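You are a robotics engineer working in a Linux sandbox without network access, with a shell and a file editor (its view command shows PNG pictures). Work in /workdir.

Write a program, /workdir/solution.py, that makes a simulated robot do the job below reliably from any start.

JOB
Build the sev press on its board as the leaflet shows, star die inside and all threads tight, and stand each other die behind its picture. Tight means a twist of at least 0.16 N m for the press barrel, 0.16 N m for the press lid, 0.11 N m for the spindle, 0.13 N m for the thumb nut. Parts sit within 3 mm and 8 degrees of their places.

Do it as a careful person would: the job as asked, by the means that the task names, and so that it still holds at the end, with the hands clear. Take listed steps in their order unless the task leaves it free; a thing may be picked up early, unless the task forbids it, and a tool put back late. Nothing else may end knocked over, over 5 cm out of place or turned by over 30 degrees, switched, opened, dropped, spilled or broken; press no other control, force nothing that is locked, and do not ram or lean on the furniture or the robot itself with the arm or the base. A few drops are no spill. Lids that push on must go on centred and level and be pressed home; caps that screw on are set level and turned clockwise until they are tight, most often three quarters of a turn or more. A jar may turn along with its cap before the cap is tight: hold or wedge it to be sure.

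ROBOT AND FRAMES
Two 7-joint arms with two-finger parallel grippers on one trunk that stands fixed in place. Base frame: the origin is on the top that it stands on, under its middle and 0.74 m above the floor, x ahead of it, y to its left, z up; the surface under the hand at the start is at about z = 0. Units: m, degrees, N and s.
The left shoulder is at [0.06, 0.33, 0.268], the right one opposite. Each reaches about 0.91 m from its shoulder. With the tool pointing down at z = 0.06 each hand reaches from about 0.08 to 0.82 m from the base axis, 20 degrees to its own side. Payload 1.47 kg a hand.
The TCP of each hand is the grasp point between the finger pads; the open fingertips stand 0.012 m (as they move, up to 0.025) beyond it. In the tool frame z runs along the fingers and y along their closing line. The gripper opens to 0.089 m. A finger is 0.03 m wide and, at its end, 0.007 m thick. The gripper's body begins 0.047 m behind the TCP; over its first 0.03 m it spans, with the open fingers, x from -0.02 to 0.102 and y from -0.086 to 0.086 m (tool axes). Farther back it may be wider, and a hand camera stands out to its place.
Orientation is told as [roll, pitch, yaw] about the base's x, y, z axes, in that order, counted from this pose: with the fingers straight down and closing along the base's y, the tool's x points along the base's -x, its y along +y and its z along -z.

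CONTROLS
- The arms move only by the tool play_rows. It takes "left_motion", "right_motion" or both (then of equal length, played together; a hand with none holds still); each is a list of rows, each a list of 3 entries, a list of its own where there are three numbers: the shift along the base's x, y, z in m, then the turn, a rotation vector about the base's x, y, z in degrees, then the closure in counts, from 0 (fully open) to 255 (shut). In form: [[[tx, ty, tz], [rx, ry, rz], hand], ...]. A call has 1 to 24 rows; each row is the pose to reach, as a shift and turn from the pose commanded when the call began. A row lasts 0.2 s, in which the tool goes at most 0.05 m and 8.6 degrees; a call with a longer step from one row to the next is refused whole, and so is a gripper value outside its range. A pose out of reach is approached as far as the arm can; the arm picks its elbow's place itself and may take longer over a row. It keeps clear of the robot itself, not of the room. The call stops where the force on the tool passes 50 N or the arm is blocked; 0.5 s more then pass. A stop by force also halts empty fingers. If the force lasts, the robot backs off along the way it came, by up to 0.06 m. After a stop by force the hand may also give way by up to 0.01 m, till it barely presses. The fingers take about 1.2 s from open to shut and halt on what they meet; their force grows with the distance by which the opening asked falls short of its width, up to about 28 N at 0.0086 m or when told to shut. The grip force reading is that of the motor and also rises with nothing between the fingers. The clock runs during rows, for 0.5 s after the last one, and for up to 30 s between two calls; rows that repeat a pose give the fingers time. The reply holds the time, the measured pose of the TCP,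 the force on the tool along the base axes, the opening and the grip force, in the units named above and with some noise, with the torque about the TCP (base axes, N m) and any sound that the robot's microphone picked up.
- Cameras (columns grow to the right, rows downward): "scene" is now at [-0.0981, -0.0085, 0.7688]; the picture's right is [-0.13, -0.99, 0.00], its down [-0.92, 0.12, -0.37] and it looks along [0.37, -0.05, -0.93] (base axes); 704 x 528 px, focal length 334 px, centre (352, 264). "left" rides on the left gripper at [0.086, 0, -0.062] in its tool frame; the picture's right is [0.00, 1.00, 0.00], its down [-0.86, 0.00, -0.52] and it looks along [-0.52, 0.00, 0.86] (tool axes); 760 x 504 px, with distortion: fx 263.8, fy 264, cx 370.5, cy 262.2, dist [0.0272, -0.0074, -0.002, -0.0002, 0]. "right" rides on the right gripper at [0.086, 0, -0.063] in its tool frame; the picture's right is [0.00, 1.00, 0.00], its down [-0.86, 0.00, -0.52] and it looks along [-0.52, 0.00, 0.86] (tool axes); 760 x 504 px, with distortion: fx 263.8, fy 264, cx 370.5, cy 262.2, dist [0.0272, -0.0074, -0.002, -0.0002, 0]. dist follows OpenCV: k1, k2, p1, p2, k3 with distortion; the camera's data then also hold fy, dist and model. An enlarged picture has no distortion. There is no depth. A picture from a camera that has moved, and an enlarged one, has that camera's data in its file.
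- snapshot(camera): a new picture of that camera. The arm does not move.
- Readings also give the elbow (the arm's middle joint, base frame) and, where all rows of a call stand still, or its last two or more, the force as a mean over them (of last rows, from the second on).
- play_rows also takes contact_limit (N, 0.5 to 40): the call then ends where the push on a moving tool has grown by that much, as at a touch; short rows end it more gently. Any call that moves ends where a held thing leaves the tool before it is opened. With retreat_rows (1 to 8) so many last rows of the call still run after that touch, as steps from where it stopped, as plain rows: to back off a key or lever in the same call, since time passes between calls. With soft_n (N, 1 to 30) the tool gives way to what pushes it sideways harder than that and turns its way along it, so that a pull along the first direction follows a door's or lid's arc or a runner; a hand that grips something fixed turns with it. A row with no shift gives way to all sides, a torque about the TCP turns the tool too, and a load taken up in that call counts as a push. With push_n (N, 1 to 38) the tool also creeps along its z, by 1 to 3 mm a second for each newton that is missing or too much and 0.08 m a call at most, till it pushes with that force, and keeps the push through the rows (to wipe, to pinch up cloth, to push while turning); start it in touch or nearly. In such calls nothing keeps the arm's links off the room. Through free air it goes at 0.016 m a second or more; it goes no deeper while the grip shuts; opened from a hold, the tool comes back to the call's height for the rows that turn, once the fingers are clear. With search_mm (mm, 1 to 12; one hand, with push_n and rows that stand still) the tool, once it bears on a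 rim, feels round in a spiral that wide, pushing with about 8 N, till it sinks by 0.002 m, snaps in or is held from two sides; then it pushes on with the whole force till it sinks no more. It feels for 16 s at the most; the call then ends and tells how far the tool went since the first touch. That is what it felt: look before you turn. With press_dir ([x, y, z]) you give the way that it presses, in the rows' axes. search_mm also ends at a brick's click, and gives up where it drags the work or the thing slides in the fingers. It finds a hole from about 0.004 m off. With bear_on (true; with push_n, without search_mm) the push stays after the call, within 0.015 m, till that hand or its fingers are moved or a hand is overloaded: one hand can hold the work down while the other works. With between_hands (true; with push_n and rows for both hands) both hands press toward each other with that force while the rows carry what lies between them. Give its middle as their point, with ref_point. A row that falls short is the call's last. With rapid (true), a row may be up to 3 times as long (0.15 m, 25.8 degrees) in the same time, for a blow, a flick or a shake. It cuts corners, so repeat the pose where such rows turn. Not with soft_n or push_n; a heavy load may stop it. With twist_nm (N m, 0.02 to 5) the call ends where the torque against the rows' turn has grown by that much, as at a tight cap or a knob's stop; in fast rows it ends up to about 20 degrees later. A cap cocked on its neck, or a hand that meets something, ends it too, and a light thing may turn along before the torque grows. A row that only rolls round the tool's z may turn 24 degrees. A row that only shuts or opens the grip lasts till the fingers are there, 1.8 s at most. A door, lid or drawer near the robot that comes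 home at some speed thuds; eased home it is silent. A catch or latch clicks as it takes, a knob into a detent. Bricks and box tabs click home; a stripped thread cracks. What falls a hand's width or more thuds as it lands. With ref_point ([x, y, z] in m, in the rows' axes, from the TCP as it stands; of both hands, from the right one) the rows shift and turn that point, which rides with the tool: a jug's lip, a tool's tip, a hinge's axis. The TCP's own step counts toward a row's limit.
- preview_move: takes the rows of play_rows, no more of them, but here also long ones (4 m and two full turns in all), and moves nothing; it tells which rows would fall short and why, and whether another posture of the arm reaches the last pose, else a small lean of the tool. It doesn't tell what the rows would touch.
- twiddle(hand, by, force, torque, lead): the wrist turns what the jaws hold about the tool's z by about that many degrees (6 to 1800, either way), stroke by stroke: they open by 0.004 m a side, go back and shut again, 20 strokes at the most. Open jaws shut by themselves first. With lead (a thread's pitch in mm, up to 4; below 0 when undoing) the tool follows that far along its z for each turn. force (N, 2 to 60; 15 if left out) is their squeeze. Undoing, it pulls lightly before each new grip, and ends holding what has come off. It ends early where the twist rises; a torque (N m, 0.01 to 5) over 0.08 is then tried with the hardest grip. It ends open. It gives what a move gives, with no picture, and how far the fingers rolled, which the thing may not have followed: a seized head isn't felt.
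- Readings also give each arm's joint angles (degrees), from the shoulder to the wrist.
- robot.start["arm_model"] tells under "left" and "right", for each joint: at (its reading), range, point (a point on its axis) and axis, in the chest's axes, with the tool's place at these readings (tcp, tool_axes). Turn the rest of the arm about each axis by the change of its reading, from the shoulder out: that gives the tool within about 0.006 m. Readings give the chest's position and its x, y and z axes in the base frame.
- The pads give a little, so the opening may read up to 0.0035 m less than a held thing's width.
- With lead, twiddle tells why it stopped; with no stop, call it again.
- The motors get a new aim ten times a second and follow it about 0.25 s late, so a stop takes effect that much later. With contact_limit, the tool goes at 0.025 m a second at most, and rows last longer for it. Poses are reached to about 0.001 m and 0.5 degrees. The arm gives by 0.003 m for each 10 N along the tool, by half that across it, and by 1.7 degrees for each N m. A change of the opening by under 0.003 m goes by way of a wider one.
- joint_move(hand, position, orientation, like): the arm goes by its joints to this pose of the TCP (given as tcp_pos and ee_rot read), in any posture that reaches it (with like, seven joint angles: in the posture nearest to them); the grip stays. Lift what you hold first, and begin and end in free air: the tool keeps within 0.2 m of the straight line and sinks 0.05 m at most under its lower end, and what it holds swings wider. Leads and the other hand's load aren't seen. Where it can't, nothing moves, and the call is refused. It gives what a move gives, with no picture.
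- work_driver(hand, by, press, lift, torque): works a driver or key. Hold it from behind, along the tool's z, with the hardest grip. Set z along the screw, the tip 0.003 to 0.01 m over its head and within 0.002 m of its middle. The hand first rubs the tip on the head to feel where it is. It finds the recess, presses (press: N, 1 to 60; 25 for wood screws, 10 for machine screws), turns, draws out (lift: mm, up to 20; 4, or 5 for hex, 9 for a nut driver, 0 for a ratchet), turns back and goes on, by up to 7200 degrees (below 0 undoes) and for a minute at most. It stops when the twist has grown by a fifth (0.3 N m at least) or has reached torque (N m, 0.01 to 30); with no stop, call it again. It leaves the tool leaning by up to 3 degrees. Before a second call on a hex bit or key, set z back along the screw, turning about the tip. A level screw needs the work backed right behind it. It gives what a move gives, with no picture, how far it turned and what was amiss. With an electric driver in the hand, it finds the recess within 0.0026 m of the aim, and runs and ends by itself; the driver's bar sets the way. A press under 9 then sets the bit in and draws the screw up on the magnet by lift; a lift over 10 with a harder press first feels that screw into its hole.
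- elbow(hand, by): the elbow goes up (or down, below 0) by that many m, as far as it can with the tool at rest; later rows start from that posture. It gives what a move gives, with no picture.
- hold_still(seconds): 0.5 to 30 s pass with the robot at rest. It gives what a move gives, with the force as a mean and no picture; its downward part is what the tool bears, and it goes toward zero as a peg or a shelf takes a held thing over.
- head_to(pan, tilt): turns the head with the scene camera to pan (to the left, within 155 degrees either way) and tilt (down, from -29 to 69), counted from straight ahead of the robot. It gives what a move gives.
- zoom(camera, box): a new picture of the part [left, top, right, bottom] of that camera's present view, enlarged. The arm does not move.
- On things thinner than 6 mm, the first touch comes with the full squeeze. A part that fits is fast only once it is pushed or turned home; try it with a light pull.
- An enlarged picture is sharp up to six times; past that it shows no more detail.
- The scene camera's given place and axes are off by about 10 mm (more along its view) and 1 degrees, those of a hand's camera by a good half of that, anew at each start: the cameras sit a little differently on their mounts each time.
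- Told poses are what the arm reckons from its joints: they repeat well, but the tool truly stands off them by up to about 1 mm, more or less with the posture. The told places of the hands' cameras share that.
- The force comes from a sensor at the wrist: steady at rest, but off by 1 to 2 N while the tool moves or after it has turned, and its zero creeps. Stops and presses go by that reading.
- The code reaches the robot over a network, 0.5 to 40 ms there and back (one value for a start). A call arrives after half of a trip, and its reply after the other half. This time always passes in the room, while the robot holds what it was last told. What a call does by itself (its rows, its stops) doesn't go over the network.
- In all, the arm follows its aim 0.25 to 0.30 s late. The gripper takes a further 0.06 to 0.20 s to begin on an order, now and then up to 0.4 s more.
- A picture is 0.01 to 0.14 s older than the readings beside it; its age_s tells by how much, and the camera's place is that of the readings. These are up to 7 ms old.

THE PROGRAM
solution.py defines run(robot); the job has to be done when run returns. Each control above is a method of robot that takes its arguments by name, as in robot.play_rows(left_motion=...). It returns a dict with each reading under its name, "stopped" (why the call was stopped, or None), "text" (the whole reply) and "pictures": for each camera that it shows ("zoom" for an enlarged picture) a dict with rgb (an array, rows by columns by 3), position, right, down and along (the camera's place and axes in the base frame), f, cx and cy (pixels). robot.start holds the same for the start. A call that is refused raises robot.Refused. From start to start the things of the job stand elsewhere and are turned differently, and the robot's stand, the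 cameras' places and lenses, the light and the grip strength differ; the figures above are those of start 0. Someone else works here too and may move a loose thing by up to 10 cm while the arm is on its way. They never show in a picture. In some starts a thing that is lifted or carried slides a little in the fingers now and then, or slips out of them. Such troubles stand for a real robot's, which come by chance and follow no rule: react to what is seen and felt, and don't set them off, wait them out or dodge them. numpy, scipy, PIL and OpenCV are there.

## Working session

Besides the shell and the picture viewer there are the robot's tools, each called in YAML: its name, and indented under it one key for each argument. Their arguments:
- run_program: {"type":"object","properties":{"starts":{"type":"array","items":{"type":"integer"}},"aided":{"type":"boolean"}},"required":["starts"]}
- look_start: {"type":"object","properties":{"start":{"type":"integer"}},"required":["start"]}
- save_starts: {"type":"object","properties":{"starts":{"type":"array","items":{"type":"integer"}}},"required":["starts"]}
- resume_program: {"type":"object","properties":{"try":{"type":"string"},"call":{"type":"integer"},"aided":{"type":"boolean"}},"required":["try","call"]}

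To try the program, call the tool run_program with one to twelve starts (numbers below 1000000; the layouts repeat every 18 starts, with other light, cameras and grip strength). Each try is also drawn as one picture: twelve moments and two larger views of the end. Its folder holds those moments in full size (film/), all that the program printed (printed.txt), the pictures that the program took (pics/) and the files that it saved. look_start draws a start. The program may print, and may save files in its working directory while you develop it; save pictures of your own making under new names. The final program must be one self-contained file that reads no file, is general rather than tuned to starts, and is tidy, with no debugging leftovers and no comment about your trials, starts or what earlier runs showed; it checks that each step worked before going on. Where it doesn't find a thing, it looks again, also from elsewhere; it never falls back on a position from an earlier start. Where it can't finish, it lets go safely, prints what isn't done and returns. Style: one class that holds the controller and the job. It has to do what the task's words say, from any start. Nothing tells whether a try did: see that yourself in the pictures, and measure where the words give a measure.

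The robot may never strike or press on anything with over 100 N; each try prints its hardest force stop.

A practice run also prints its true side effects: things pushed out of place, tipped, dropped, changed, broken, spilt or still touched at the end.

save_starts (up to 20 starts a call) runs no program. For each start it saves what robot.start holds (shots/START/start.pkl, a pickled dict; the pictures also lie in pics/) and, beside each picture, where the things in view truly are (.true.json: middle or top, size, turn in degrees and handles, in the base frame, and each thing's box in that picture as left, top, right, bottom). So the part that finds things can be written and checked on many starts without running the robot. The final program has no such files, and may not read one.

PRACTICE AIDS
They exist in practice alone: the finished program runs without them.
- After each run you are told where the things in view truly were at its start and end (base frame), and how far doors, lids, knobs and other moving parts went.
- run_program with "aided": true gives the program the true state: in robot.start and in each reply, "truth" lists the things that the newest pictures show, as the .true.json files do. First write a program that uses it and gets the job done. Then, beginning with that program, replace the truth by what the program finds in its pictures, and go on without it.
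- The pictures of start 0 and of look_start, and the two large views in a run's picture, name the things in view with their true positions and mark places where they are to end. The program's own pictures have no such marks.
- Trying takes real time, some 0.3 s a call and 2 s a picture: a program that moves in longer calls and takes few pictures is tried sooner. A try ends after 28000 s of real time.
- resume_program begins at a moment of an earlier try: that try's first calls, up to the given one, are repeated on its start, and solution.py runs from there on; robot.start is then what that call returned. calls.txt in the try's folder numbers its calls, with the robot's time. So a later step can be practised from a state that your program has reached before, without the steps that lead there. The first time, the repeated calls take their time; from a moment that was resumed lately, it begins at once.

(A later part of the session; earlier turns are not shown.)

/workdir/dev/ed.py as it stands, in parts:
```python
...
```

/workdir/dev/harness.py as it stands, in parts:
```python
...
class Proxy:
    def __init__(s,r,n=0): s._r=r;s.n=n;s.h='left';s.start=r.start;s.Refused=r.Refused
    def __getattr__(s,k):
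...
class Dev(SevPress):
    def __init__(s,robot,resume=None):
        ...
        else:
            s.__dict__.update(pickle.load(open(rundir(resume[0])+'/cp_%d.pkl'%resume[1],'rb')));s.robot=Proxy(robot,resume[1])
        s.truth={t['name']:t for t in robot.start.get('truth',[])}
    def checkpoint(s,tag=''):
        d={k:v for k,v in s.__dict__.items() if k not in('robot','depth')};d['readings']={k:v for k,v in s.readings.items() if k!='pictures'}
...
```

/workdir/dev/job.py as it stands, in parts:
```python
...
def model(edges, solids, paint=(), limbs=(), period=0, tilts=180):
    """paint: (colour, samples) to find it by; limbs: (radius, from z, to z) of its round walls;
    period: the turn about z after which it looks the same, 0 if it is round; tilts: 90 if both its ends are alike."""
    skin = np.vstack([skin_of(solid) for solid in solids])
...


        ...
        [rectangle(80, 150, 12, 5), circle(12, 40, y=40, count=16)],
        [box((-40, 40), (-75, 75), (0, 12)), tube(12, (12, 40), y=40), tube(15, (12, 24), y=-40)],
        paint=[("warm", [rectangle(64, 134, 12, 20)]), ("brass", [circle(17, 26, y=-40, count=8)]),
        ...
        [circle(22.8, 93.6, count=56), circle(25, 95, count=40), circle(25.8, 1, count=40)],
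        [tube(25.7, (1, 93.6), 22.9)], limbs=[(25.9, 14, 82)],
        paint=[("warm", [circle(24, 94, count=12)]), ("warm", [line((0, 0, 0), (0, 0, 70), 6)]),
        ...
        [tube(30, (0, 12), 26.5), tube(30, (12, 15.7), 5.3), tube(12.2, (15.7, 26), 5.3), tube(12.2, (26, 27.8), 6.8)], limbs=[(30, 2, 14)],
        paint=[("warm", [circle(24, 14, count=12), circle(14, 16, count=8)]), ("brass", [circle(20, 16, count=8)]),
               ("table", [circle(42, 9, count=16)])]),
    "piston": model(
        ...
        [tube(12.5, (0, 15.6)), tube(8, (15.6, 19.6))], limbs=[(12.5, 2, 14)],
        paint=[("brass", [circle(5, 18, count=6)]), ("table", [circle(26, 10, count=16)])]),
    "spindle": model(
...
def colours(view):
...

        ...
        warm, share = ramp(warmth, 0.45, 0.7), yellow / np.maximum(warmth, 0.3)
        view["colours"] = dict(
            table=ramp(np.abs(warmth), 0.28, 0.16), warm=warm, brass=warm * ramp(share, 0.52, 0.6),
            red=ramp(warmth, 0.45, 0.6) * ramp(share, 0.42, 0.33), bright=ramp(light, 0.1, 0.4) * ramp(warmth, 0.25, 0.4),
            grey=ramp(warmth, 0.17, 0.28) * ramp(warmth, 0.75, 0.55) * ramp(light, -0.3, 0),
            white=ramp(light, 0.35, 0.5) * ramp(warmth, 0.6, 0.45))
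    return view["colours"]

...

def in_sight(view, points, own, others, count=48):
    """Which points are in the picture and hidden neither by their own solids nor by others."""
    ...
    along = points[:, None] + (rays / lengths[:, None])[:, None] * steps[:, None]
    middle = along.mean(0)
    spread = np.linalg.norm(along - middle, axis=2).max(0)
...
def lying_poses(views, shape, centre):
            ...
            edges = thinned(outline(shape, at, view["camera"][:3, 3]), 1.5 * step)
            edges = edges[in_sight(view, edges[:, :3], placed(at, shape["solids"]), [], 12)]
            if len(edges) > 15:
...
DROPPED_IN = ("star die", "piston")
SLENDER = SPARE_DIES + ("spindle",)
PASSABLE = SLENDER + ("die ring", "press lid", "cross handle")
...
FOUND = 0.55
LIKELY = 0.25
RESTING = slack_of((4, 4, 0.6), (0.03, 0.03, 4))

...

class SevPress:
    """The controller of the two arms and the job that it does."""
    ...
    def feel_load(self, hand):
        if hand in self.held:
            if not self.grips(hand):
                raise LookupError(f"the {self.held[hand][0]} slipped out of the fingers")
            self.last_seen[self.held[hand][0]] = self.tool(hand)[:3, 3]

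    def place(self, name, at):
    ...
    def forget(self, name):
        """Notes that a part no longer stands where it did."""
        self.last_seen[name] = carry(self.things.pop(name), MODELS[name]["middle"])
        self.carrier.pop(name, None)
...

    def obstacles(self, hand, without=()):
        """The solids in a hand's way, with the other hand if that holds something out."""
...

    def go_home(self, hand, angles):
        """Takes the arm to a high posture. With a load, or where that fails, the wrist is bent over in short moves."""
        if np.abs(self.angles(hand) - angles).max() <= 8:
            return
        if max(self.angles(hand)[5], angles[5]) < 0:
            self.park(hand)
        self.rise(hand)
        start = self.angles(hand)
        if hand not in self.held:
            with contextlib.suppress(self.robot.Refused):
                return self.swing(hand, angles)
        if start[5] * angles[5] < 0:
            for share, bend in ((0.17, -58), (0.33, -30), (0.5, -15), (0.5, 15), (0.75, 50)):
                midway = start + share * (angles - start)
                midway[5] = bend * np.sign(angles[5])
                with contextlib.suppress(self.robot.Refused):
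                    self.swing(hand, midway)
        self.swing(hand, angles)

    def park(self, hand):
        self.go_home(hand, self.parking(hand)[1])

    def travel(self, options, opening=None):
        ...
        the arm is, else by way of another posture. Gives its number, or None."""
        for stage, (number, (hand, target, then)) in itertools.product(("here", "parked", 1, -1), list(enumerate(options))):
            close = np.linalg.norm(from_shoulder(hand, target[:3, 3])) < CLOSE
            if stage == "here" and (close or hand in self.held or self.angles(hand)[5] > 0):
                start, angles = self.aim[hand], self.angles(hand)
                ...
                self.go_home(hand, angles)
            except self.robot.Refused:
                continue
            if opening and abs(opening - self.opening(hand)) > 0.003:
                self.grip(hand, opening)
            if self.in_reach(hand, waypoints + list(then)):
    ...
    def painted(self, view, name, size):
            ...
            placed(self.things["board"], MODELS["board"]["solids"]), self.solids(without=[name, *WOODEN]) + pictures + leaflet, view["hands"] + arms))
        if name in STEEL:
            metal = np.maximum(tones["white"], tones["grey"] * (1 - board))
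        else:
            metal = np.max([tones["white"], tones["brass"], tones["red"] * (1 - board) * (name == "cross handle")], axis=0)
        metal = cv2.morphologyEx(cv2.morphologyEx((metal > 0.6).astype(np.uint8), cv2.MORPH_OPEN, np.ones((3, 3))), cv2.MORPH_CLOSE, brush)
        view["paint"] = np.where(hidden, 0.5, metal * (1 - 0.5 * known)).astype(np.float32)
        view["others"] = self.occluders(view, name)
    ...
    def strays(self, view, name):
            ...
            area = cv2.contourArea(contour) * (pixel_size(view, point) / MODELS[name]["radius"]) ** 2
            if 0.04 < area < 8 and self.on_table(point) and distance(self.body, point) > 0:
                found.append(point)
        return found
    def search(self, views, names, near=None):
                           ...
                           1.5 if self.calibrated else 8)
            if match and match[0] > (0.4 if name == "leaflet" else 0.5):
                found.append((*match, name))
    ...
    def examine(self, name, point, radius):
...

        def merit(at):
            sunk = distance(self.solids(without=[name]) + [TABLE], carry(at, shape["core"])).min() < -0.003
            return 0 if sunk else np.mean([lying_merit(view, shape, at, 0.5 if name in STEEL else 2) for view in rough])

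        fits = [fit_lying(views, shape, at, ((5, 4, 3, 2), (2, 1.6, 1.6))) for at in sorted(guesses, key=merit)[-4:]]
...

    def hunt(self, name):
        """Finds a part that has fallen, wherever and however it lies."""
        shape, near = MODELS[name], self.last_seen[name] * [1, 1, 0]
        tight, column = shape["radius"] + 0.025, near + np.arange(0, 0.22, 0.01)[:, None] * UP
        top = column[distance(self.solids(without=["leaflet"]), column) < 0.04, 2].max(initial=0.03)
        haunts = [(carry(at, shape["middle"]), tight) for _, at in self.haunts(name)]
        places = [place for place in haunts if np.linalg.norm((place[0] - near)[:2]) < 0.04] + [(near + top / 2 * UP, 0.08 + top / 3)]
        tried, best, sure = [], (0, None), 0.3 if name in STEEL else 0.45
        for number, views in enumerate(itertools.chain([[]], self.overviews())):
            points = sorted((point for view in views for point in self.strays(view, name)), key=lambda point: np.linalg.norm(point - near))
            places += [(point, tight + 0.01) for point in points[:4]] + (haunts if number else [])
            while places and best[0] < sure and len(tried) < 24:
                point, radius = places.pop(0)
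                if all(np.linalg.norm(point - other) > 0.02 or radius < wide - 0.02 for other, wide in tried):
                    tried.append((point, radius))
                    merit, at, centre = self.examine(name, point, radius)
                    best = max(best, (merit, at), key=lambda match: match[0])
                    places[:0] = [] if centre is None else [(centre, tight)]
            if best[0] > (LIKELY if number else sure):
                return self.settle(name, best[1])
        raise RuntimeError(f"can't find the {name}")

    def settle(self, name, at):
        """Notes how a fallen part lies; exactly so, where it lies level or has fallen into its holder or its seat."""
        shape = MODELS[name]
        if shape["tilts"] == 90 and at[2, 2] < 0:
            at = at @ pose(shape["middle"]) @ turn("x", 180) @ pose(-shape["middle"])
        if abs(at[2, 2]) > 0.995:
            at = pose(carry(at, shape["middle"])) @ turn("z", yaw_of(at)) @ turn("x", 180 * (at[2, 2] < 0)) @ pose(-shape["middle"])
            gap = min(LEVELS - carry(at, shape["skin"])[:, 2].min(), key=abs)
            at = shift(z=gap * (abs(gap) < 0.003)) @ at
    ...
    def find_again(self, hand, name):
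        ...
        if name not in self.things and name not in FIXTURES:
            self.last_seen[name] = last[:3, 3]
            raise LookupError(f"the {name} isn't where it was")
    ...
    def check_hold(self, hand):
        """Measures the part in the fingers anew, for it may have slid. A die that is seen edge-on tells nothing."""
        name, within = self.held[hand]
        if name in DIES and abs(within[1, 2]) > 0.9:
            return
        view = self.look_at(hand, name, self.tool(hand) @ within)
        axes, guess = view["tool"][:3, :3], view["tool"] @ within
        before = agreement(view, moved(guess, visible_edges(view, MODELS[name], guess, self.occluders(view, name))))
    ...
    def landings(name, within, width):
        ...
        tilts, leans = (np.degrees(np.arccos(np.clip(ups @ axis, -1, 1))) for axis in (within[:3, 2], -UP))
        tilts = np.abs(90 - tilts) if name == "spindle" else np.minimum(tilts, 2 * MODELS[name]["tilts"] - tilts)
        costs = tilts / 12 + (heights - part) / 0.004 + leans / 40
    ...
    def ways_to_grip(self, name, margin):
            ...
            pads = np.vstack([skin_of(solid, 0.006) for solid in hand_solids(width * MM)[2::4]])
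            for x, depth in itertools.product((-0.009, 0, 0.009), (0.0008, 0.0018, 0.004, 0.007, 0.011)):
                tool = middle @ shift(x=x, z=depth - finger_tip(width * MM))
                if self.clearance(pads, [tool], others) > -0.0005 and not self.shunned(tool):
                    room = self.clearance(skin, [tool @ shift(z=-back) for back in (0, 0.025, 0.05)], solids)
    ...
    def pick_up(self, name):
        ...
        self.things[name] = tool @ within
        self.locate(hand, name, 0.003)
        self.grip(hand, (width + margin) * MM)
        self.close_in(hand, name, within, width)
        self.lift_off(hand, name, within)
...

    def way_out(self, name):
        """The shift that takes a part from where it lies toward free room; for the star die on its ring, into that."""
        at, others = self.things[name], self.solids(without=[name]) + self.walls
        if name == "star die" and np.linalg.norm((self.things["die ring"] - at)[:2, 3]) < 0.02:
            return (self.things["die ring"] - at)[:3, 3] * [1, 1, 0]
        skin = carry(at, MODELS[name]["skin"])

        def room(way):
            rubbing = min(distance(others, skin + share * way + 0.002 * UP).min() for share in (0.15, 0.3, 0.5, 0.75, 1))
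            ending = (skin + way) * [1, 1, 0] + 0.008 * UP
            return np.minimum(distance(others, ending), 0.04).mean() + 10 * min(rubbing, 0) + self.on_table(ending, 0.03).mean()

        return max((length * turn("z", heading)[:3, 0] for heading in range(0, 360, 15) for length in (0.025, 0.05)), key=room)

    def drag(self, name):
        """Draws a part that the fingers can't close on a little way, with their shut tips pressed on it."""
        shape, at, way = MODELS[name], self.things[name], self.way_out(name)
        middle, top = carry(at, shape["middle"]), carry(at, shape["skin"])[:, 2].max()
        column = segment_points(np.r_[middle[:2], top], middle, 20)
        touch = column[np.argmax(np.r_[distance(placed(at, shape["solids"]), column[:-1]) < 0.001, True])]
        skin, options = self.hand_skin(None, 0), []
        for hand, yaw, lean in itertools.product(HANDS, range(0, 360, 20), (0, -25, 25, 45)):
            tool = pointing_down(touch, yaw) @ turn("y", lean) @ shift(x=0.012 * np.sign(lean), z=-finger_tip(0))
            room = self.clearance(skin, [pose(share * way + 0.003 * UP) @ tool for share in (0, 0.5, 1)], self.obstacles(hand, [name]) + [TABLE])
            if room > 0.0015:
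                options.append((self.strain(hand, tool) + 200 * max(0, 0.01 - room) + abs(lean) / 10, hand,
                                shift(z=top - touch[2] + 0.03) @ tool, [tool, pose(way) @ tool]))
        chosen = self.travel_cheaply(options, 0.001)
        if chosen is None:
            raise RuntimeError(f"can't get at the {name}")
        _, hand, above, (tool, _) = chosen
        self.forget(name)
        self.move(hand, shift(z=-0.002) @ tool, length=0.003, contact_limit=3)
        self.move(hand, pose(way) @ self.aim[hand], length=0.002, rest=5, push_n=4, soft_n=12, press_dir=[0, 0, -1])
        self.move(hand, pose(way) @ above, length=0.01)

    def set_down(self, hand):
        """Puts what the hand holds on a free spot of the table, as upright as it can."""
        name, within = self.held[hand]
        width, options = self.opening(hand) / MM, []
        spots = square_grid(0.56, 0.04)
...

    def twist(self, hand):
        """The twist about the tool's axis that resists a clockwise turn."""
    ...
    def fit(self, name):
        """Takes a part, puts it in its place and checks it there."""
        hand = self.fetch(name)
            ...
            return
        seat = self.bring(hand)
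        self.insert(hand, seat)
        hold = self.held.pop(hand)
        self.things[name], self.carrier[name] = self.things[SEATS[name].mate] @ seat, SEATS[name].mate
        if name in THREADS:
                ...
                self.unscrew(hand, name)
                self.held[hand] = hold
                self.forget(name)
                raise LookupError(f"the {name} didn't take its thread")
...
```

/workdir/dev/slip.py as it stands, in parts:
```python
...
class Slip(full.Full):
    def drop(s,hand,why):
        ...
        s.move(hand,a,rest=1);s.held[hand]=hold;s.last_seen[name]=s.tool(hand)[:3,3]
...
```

```bash
cd /workdir/dev; cp -r ../src /tmp/src_033; python3 - <<'E'
from ed import Ed
b=Ed('b')
b.rep('tube(12, (12, 40), y=40), tube(15','tube(12, (12, 40), 5.5, y=40), tube(15')
b.rep('[tube(25.7, (1, 93.6), 22.9)], limbs','[tube(25.7, (1, 93.6), 22.9), tube(24.8, (0, 95), 24.4)], limbs')
b.rep('''paint=[("warm", [circle(24, 14, count=12), circle(14, 16, count=8)]), ("brass", [circle(20, 16, count=8)]),
               ("table", [circle(42, 9, count=16)])]),''','''paint=[("shiny", [circle(24, 14, count=12), circle(14, 16, count=8)]), ("table", [circle(42, 9, count=16)])]),''')
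b.rep('paint=[("brass", [circle(5, 18, count=6)])','paint=[("shiny", [circle(5, 18, count=6)])')
b.rep('tilts: 90 if both its ends are alike.','tilts: 90 if both its ends look alike.')
c=Ed('c')
c.rep('''        view["colours"] = dict(
            table=ramp(np.abs(warmth), 0.28, 0.16), warm=warm, brass=warm * ramp(share, 0.52, 0.6),
''','''        brass, white = warm * ramp(share, 0.52, 0.6), ramp(light, 0.35, 0.5) * ramp(warmth, 0.75, 0.55)
        view["colours"] = dict(
            light=light, table=ramp(np.abs(warmth), 0.28, 0.16), warm=warm, brass=brass, shiny=np.minimum(brass + white, 1),
''')
c.rep('''            grey=ramp(warmth, 0.17, 0.28) * ramp(warmth, 0.75, 0.55) * ramp(light, -0.3, 0),
            white=ramp(light, 0.35, 0.5) * ramp(warmth, 0.6, 0.45))
''','''            grey=ramp(warmth, 0.17, 0.28) * ramp(warmth, 0.75, 0.55) * ramp(light, -0.3, 0), white=white)
''')
c.rep('ramp(light, 0.35, 0.5) * ramp(warmth, 0.75, 0.55)\n','ramp(light, 0.35, 0.5) * ramp(warmth, 0.6, 0.45)\n')
c.span('def in_sight(','    middle = along.mean(0)','''def in_sight(view, points, own, others, count=32):
    """Which points are in the picture and hidden neither by their own solids nor by others."""
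    rays = view["camera"][:3, 3] - points
    lengths = np.linalg.norm(rays, axis=1)
    close = np.tile(np.geomspace(0.001, 0.04, count), (len(points), 1))
    steps = np.c_[close, np.linspace(0.045, np.clip(lengths - 0.03, 0.045, 0.35), count).T]
    along = points[:, None] + (rays / lengths[:, None])[:, None] * steps[..., None]
''')
c.rep('placed(at, shape["solids"]), [], 12)]','placed(at, shape["solids"]), [], 8)]')
e=Ed('e')
e.rep('SLENDER = ','REVERSIBLE = DIES + ("cross handle",)\nSLENDER = ')
e.rep('LIKELY = 0.25\n','CLEAR = {"leaflet": 0.4, "press lid": 0.65, "thumb nut": 0.62}\n')
e.rep('match[0] > (0.4 if name == "leaflet" else 0.5)','match[0] > CLEAR.get(name, 0.5)')
e.rep('''            if not self.grips(hand):
                raise LookupError(f"the {self.held[hand][0]} slipped out of the fingers")
            self.last_seen[self.held[hand][0]] = self.tool(hand)[:3, 3]
''','''            name, within = self.held[hand]
            if not self.grips(hand):
                raise LookupError(f"the {name} slipped out of the fingers")
            self.last_seen[name] = self.tool(hand) @ within
''')
e.rep('self.last_seen[name] = carry(self.things.pop(name), MODELS[name]["middle"])','self.last_seen[name] = self.things.pop(name)')
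e.span('    def go_home(','    def park(','''    def go_home(self, hand, angles):
        """Takes the arm to a high posture: in short moves where the wrist bends over with a load, or where one move is refused."""
        if np.abs(self.angles(hand) - angles).max() <= 8:
            return
        if max(self.angles(hand)[5], angles[5]) < 0:
            self.park(hand)
        self.rise(hand)
        start = self.angles(hand)
        bends_over = start[5] * angles[5] < 0
        if hand not in self.held or not bends_over:
            with contextlib.suppress(self.robot.Refused):
                return self.swing(hand, angles)
        for share, bend in ((0.17, -58), (0.33, -30), (0.5, -15), (0.5, 15), (0.75, 50)):
            midway = start + share * (angles - start)
            midway[5] = bend * np.sign(angles[5]) if bends_over else midway[5]
            if arm_chain(self.arms[hand], midway)[0][2, 3] > 0.27:
                with contextlib.suppress(self.robot.Refused):
                    self.swing(hand, midway)
        self.swing(hand, angles)

''')
e.rep('''        for stage, (number, (hand, target, then)) in itertools.product(("here", "parked", 1, -1), list(enumerate(options))):
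            close = np.linalg.norm(from_shoulder(hand, target[:3, 3])) < CLOSE
''','''        refused = []
        for stage, (number, (hand, target, then)) in itertools.product(("here", "parked", 1, -1), list(enumerate(options))):
            close = np.linalg.norm(from_shoulder(hand, target[:3, 3])) < CLOSE
            if (stage, hand) in refused:
                continue
''')
e.rep('''            except self.robot.Refused:
                continue
''','''            except self.robot.Refused:
                refused.append((stage, hand))
                continue
''')
e.rep('''        if name in STEEL:
            metal = np.maximum(tones["white"], tones["grey"] * (1 - board))
        else:
            metal = np.max([tones["white"], tones["brass"], tones["red"] * (1 - board) * (name == "cross handle")], axis=0)
''','''        if name in STEEL:
            sheen = np.median(tones["light"][board > 0]) + 0.3 if board.any() else 0
            metal = np.maximum(tones["white"], tones["grey"] * ((board == 0) | (tones["light"] > sheen)))
        else:
            metal = np.maximum(tones["shiny"], tones["red"] * (1 - board) * (name == "cross handle"))
''')
e.rep('''            if 0.04 < area < 8 and self.on_table(point) and distance(self.body, point) > 0:
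''','''            if 0.04 < area < 8:
''')
e.rep('''        def merit(at):
            sunk = distance(self.solids(without=[name]) + [TABLE], carry(at, shape["core"])).min() < -0.003
''','''        def merit(at):
            slotted = ["board", "die holder"] if name in DIES and abs(at[2, 2]) < 0.4 else []
            sunk = distance(self.solids(without=[name, *slotted]) + [TABLE], carry(at, shape["core"])).min() < -0.003
''')
e.span('    def hunt(','        if abs(at[2, 2]) > 0.995:','''    def hunt(self, name):
        """Finds a part that has fallen, wherever and however it lies."""
        shape = MODELS[name]
        near = carry(self.last_seen[name], shape["middle"]) * [1, 1, 0]
        tight, column = shape["radius"] + 0.025, near + np.arange(0, 0.22, 0.01)[:, None] * UP
        top = column[distance(self.solids(without=["leaflet"]), column) < 0.04, 2].max(initial=0.03)
        haunts = [(carry(at, shape["middle"]), tight) for _, at in self.haunts(name)]
        places = [place for place in haunts if np.linalg.norm((place[0] - near)[:2]) < 0.04] + [(near + top / 2 * UP, 0.08 + top / 3)]
        tried, best, sure = [], (0, None), 0.3 if name in STEEL else 0.45
        for number, views in enumerate(itertools.chain([[]], self.overviews())):
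            points = sorted((point for view in views for point in self.strays(view, name)), key=lambda point: np.linalg.norm(point - near))
            places += [(point, tight + 0.01) for point in points if self.at_hand(point)][:4] + (haunts if number else [])
            while places and best[0] < sure and len(tried) < 18:
                point, radius = places.pop(0)
                if all(np.linalg.norm(point - other) > 0.02 or radius < wide - 0.02 for other, wide in tried):
                    tried.append((point, radius))
                    merit, at, centre = self.examine(name, point, radius)
                    best = max(best, (merit, at), key=lambda match: match[0])
                    places[:0] = [(centre, tight)] if centre is not None and self.at_hand(centre) else []
            if best[0] >= sure or (number and best[0] > 0.75 * sure and np.linalg.norm(best[1][:3, 3] - near) < 0.2):
                return self.settle(name, best[1])
        raise RuntimeError(f"can't find the {name}")

    def settle(self, name, at):
        """Notes how a fallen part lies; exactly so, where it lies level or has fallen into its holder or its seat.
        The barrel's ends look alike, so it is taken to point as nearly as it did before."""
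        shape = MODELS[name]
        if shape["tilts"] == 90 and at[:3, 2] @ (UP if name in REVERSIBLE else self.last_seen[name][:3, 2]) < 0:
            at = turned_over(name, at)
''')
e.rep('''    def obstacles(self''','''    def at_hand(self, point):
        """Whether a point is over the table and not among the robot's own columns."""
        return self.on_table(point) and point[0] > 0 and distance(self.body, point) > 0.02

    def obstacles(self''')
e.rep('''class SevPress:''','''def turned_over(name, at):
    return at @ pose(MODELS[name]["middle"]) @ turn("x", 180) @ pose(-MODELS[name]["middle"])


class SevPress:''')
f=Ed('f')
f.rep('self.last_seen[name] = last[:3, 3]','self.last_seen[name] = last')
f.rep('tilts = np.abs(90 - tilts) if name == "spindle" else np.minimum(tilts, 2 * MODELS[name]["tilts"] - tilts)','tilts = np.abs(90 - tilts) if name == "spindle" else np.minimum(tilts, 180 - tilts) if name in REVERSIBLE else tilts')
f.rep('(0.0008, 0.0018, 0.004, 0.007, 0.011)','(0.0012, 0.0025, 0.004, 0.007, 0.011)')
f.rep('if self.clearance(pads, [tool], others) > -0.0005 and','if self.clearance(pads, [tool], others) > -0.0017 and')
f.rep('''        self.locate(hand, name, 0.003)
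        self.grip(hand, (width''','''        self.locate(hand, name, 0.003)
        self.things[name][2, 3] = (tool @ within)[2, 3]
        self.grip(hand, (width''')
f.span('    def way_out(','    def set_down','''    def way_out(self, name):
        """The shift that takes a part from where it lies toward free room."""
        skin, others = carry(self.things[name], MODELS[name]["skin"]), self.solids(without=[name]) + self.walls

        def room(way):
            rubbing = min(distance(others, skin + share * way + 0.002 * UP).min() for share in (0.15, 0.3, 0.5, 0.75, 1))
            ending = (skin + way) * [1, 1, 0] + 0.008 * UP
            return np.minimum(distance(others, ending), 0.04).mean() + 10 * min(rubbing, 0) + self.on_table(ending, 0.03).mean()

        return max((length * turn("z", heading)[:3, 0] for heading in range(0, 360, 15) for length in (0.025, 0.05)), key=room)

    def drag(self, name):
        """Draws a part that the fingers can't close on a little way, with their shut tips pressed on it.
        The star die, if it is wedged in its ring, is drawn inward by its high edge."""
        shape, at = MODELS[name], self.things[name]
        middle, top = carry(at, shape["middle"]), carry(at, shape["skin"])[:, 2].max()
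        if name == "star die" and np.linalg.norm((self.things["die ring"] - at)[:2, 3]) < 0.012 and at[2, 2] < 0.99:
            uphill = UP - at[2, 2] * at[:3, 2]
            uphill /= np.linalg.norm(uphill)
            way, touches = -0.012 * uphill * [1, 1, 0], [middle + 0.0015 * at[:3, 2] + k * uphill for k in (0.025, 0.012, 0)]
        else:
            column = segment_points(np.r_[middle[:2], top], middle, 20)
            way, touches = self.way_out(name), [column[np.argmax(np.r_[distance(placed(at, shape["solids"]), column[:-1]) < 0.001, True])]]
        skin, options = self.hand_skin(None, 0), []
        for (cost, touch), hand, yaw, lean in itertools.product(enumerate(touches), HANDS, range(0, 360, 20), (0, -25, 25, 45)):
            tool = pointing_down(touch, yaw) @ turn("y", lean) @ shift(x=0.012 * np.sign(lean), z=-finger_tip(0))
            room = self.clearance(skin, [pose(share * way + 0.003 * UP) @ tool for share in (0, 0.5, 1)], self.obstacles(hand, [name]) + [TABLE])
            if room > 0.0015:
                options.append((5 * cost + self.strain(hand, tool) + 200 * max(0, 0.01 - room) + abs(lean) / 10, hand,
                                shift(z=top - touch[2] + 0.03) @ tool, [tool, pose(way) @ tool]))
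        chosen = self.travel_cheaply(options, 0.001)
        if chosen is None:
            raise RuntimeError(f"can't get at the {name}")
        _, hand, above, (tool, _) = chosen
        self.forget(name)
        self.move(hand, shift(z=-0.003) @ tool, length=0.003, contact_limit=3)
        self.move(hand, pose(way) @ self.aim[hand], length=0.001 + np.linalg.norm(way) / 40, rest=3, push_n=4, soft_n=12, press_dir=[0, 0, -1])
        self.move(hand, pose(way) @ above, length=0.01)

''')
f.rep('''        seat = self.bring(hand)
        self.insert(hand, seat)
        hold = self.held.pop(hand)
''','''        seat = self.put_in(hand)
        _, within = self.held.pop(hand)
''')
f.rep('''                self.held[hand] = hold
''','''                self.held[hand] = name, turned_over(name, within) if name == "press barrel" else within
''')
f.rep('''    def twist(self, hand):''','''    def put_in(self, hand):
        """Takes what the hand holds into its seat, in another posture if the arm falls short. Gives the seat."""
        while True:
            dead_ends = len(self.dead_ends[hand])
            try:
                seat = self.bring(hand)
                self.insert(hand, seat)
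                return seat
            except LookupError:
                if len(self.dead_ends[hand]) == dead_ends or dead_ends > 12:
                    raise
                self.lift(hand, 0.03, length=0.005)

    def twist(self, hand):''')
f.rep('''        """Takes a part, puts it in its place and checks it there."""''','''        """Takes a part, puts it in its place and checks it there. A barrel that won't take its thread is upside down."""''')
s=open('slip.py').read().replace("s.last_seen[name]=s.tool(hand)[:3,3]","s.last_seen[name]=s.tool(hand)@hold[1]");open('slip.py','w').write(s)
s=open('harness.py').read().replace("QUIET={","QUIET={'at_hand','put_in',")
s=s.replace("            s.n+=1\n","            s.n+=1\n            if s.n>s.cap: raise SystemError('too many calls')\n").replace("s.h='left';s.start","s.cap=n+(500 if n else 1150);s.h='left';s.start")
s=s.replace("s.robot=Proxy(robot,resume[1])\n","s.robot=Proxy(robot,resume[1])\n            s.last_seen={k:v if v.ndim==2 else pose(v) for k,v in s.last_seen.items()}\n")
open('harness.py','w').write(s)
E
cd ..
export OMP_NUM_THREADS=1 OPENBLAS_NUM_THREADS=1; python3 dev/exset.py "(33,)" | tr ';' '\n' | grep -c True;  python3 dev/exset.py "(33,)" | tr ';' '\n' | grep True | grep -v "barrel" | tr '\n' ';' | cut -c1-3500
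```

```text
135
33/54 ribbon die 153 True 0.8631 90; 33/54 three hole die 322 True 0.9366 90; 33/54 star die 449 True 0.6548 25; 33/54 star die 466 True 0.7759 24; 33/55 three hole die 152 True 0.877 90; 33/55 spindle 426 True 0.1985 94; 33/55 spindle 440 True 0.0 94; 33/56 fine die 86 True 0.5741 1; 33/56 ribbon die 179 True 0.7949 0; 33/56 star die 324 True 0.8623 157; 33/56 star die 349 True 0.9083 180; 33/56 star die 400 True 0.9088 180; 33/57 die ring 254 True 0.8442 11; 33/57 die ring 283 True 0.777 0; 33/57 star die 361 True 0.8956 180; 33/57 cross handle 642 True 0.8582 0; 33/58 ribbon die 125 True 0.8882 90; 33/58 ribbon die 155 True 0.9058 90; 33/58 ribbon die 197 True 0.9441 90; 33/59 three hole die 151 True 0.7512 90; 33/59 three hole die 174 True 0.7945 90; 33/59 three hole die 197 True 0.7502 90; 33/59 press lid 419 True 0.7347 0; 33/60 fine die 71 True 0.1083 24; 33/60 star die 1961 True 0.6769 28; 33/60 star die 1978 True 0.6646 28; 33/61 coarse die 106 True 0.8748 90; 33/61 coarse die 152 True 0.8993 90; 33/61 coarse die 175 True 0.9019 90; 33/61 coarse die 204 True 0.9025 90; 33/61 coarse die 251 True 0.9016 90; 33/61 coarse die 283 True 0.899 90; 33/61 coarse die 306 True 0.9058 90; 33/61 coarse die 329 True 0.9032 90; 33/61 coarse die 351 True 0.8647 90; 33/62 ribbon die 137 True 0.8987 90; 33/63 three hole die 154 True 0.7516 1; 33/64 fine die 88 True 0.7997 90; 33/64 fine die 113 True 0.7963 90; 33/64 piston 353 True 0.6497 0; 33/64 cross handle 503 True 0.7174 90; 33/64 thumb nut 577 True 0.6103 88; 33/64 thumb nut 606 True 0.5128 88; 33/64 thumb nut 631 True 0.8314 0; 33/65 coarse die 104 True 0.8755 90; 33/65 coarse die 142 True 0.8981 90; 33/65 coarse die 169 True 0.8994 90; 33/65 die ring 340 True 0.8105 0; 33/65 star die 401 True 0.8475 0; 33/65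 press lid 553 True 0.8344 180;
```

```bash
cd /workdir; ls; ls dev src runs | head -120; wc -l src/*.py; cat solution.py
```

```text
dev
pics
runs
shots
solution.py
src
start0
dev:
__pycache__
base.py
build.sh
cal.pkl
cp.py
drops.py
dropset.py
ed.py
exset.py
extest.py
fake.py
full.py
fv.py
grabs.py
harness.py
job.py
layouts.py
lyshow.py
lytest.py
m1.py
m2.py
m3.py
m4.py
m5.py
mont.py
off.py
ov.py
plan.py
pv.sh
reach.py
rec.py
rs.sh
sh.sh
slip.py
st.sh
svy.py
t1.py
t2.py
t3.py
t4.py
t5.py
tb.py
vis.py
vs.py
why.py

runs:
002_start0
003_start0
004_start0
005_start15
006_start6
007_start0
007_start3
008_start0
008_start3
009_start3
010_start3
011_start3
012_start3
013_start15
013_start3
014_start15
015_start15
016_start0
016_start6
017_start0
017_start3
018_start5
019_start0
019_start5
019_start6
019_start8
020_start0
020_start5
020_start6
020_start8
021_start1
021_start11
021_start12
021_start2
022_start1
022_start11
022_start12
022_start2
023_start3
024_start0
024_start1
024_start11
024_start12
024_start13
024_start14
024_start2
024_start4
024_start7
024_start9
025_start13
026_start13
027_start0
027_start10
027_start12
027_start13
027_start15
027_start16
027_start17
027_start3
027_start4
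027_start6
027_start7
027_start9
028_start18
028_start21
028_start22
028_start23
028_start24
028_start25
028_start26
028_start28
028_start30
    72 src/a_geometry.py
   238 src/b_models.py
   358 src/c_vision.py
    62 src/d_arm.py
   655 src/e_controller.py
   670 src/f_job.py
  2055 total
import sys; sys.path.insert(0,'/workdir/dev')
from slip import run
```

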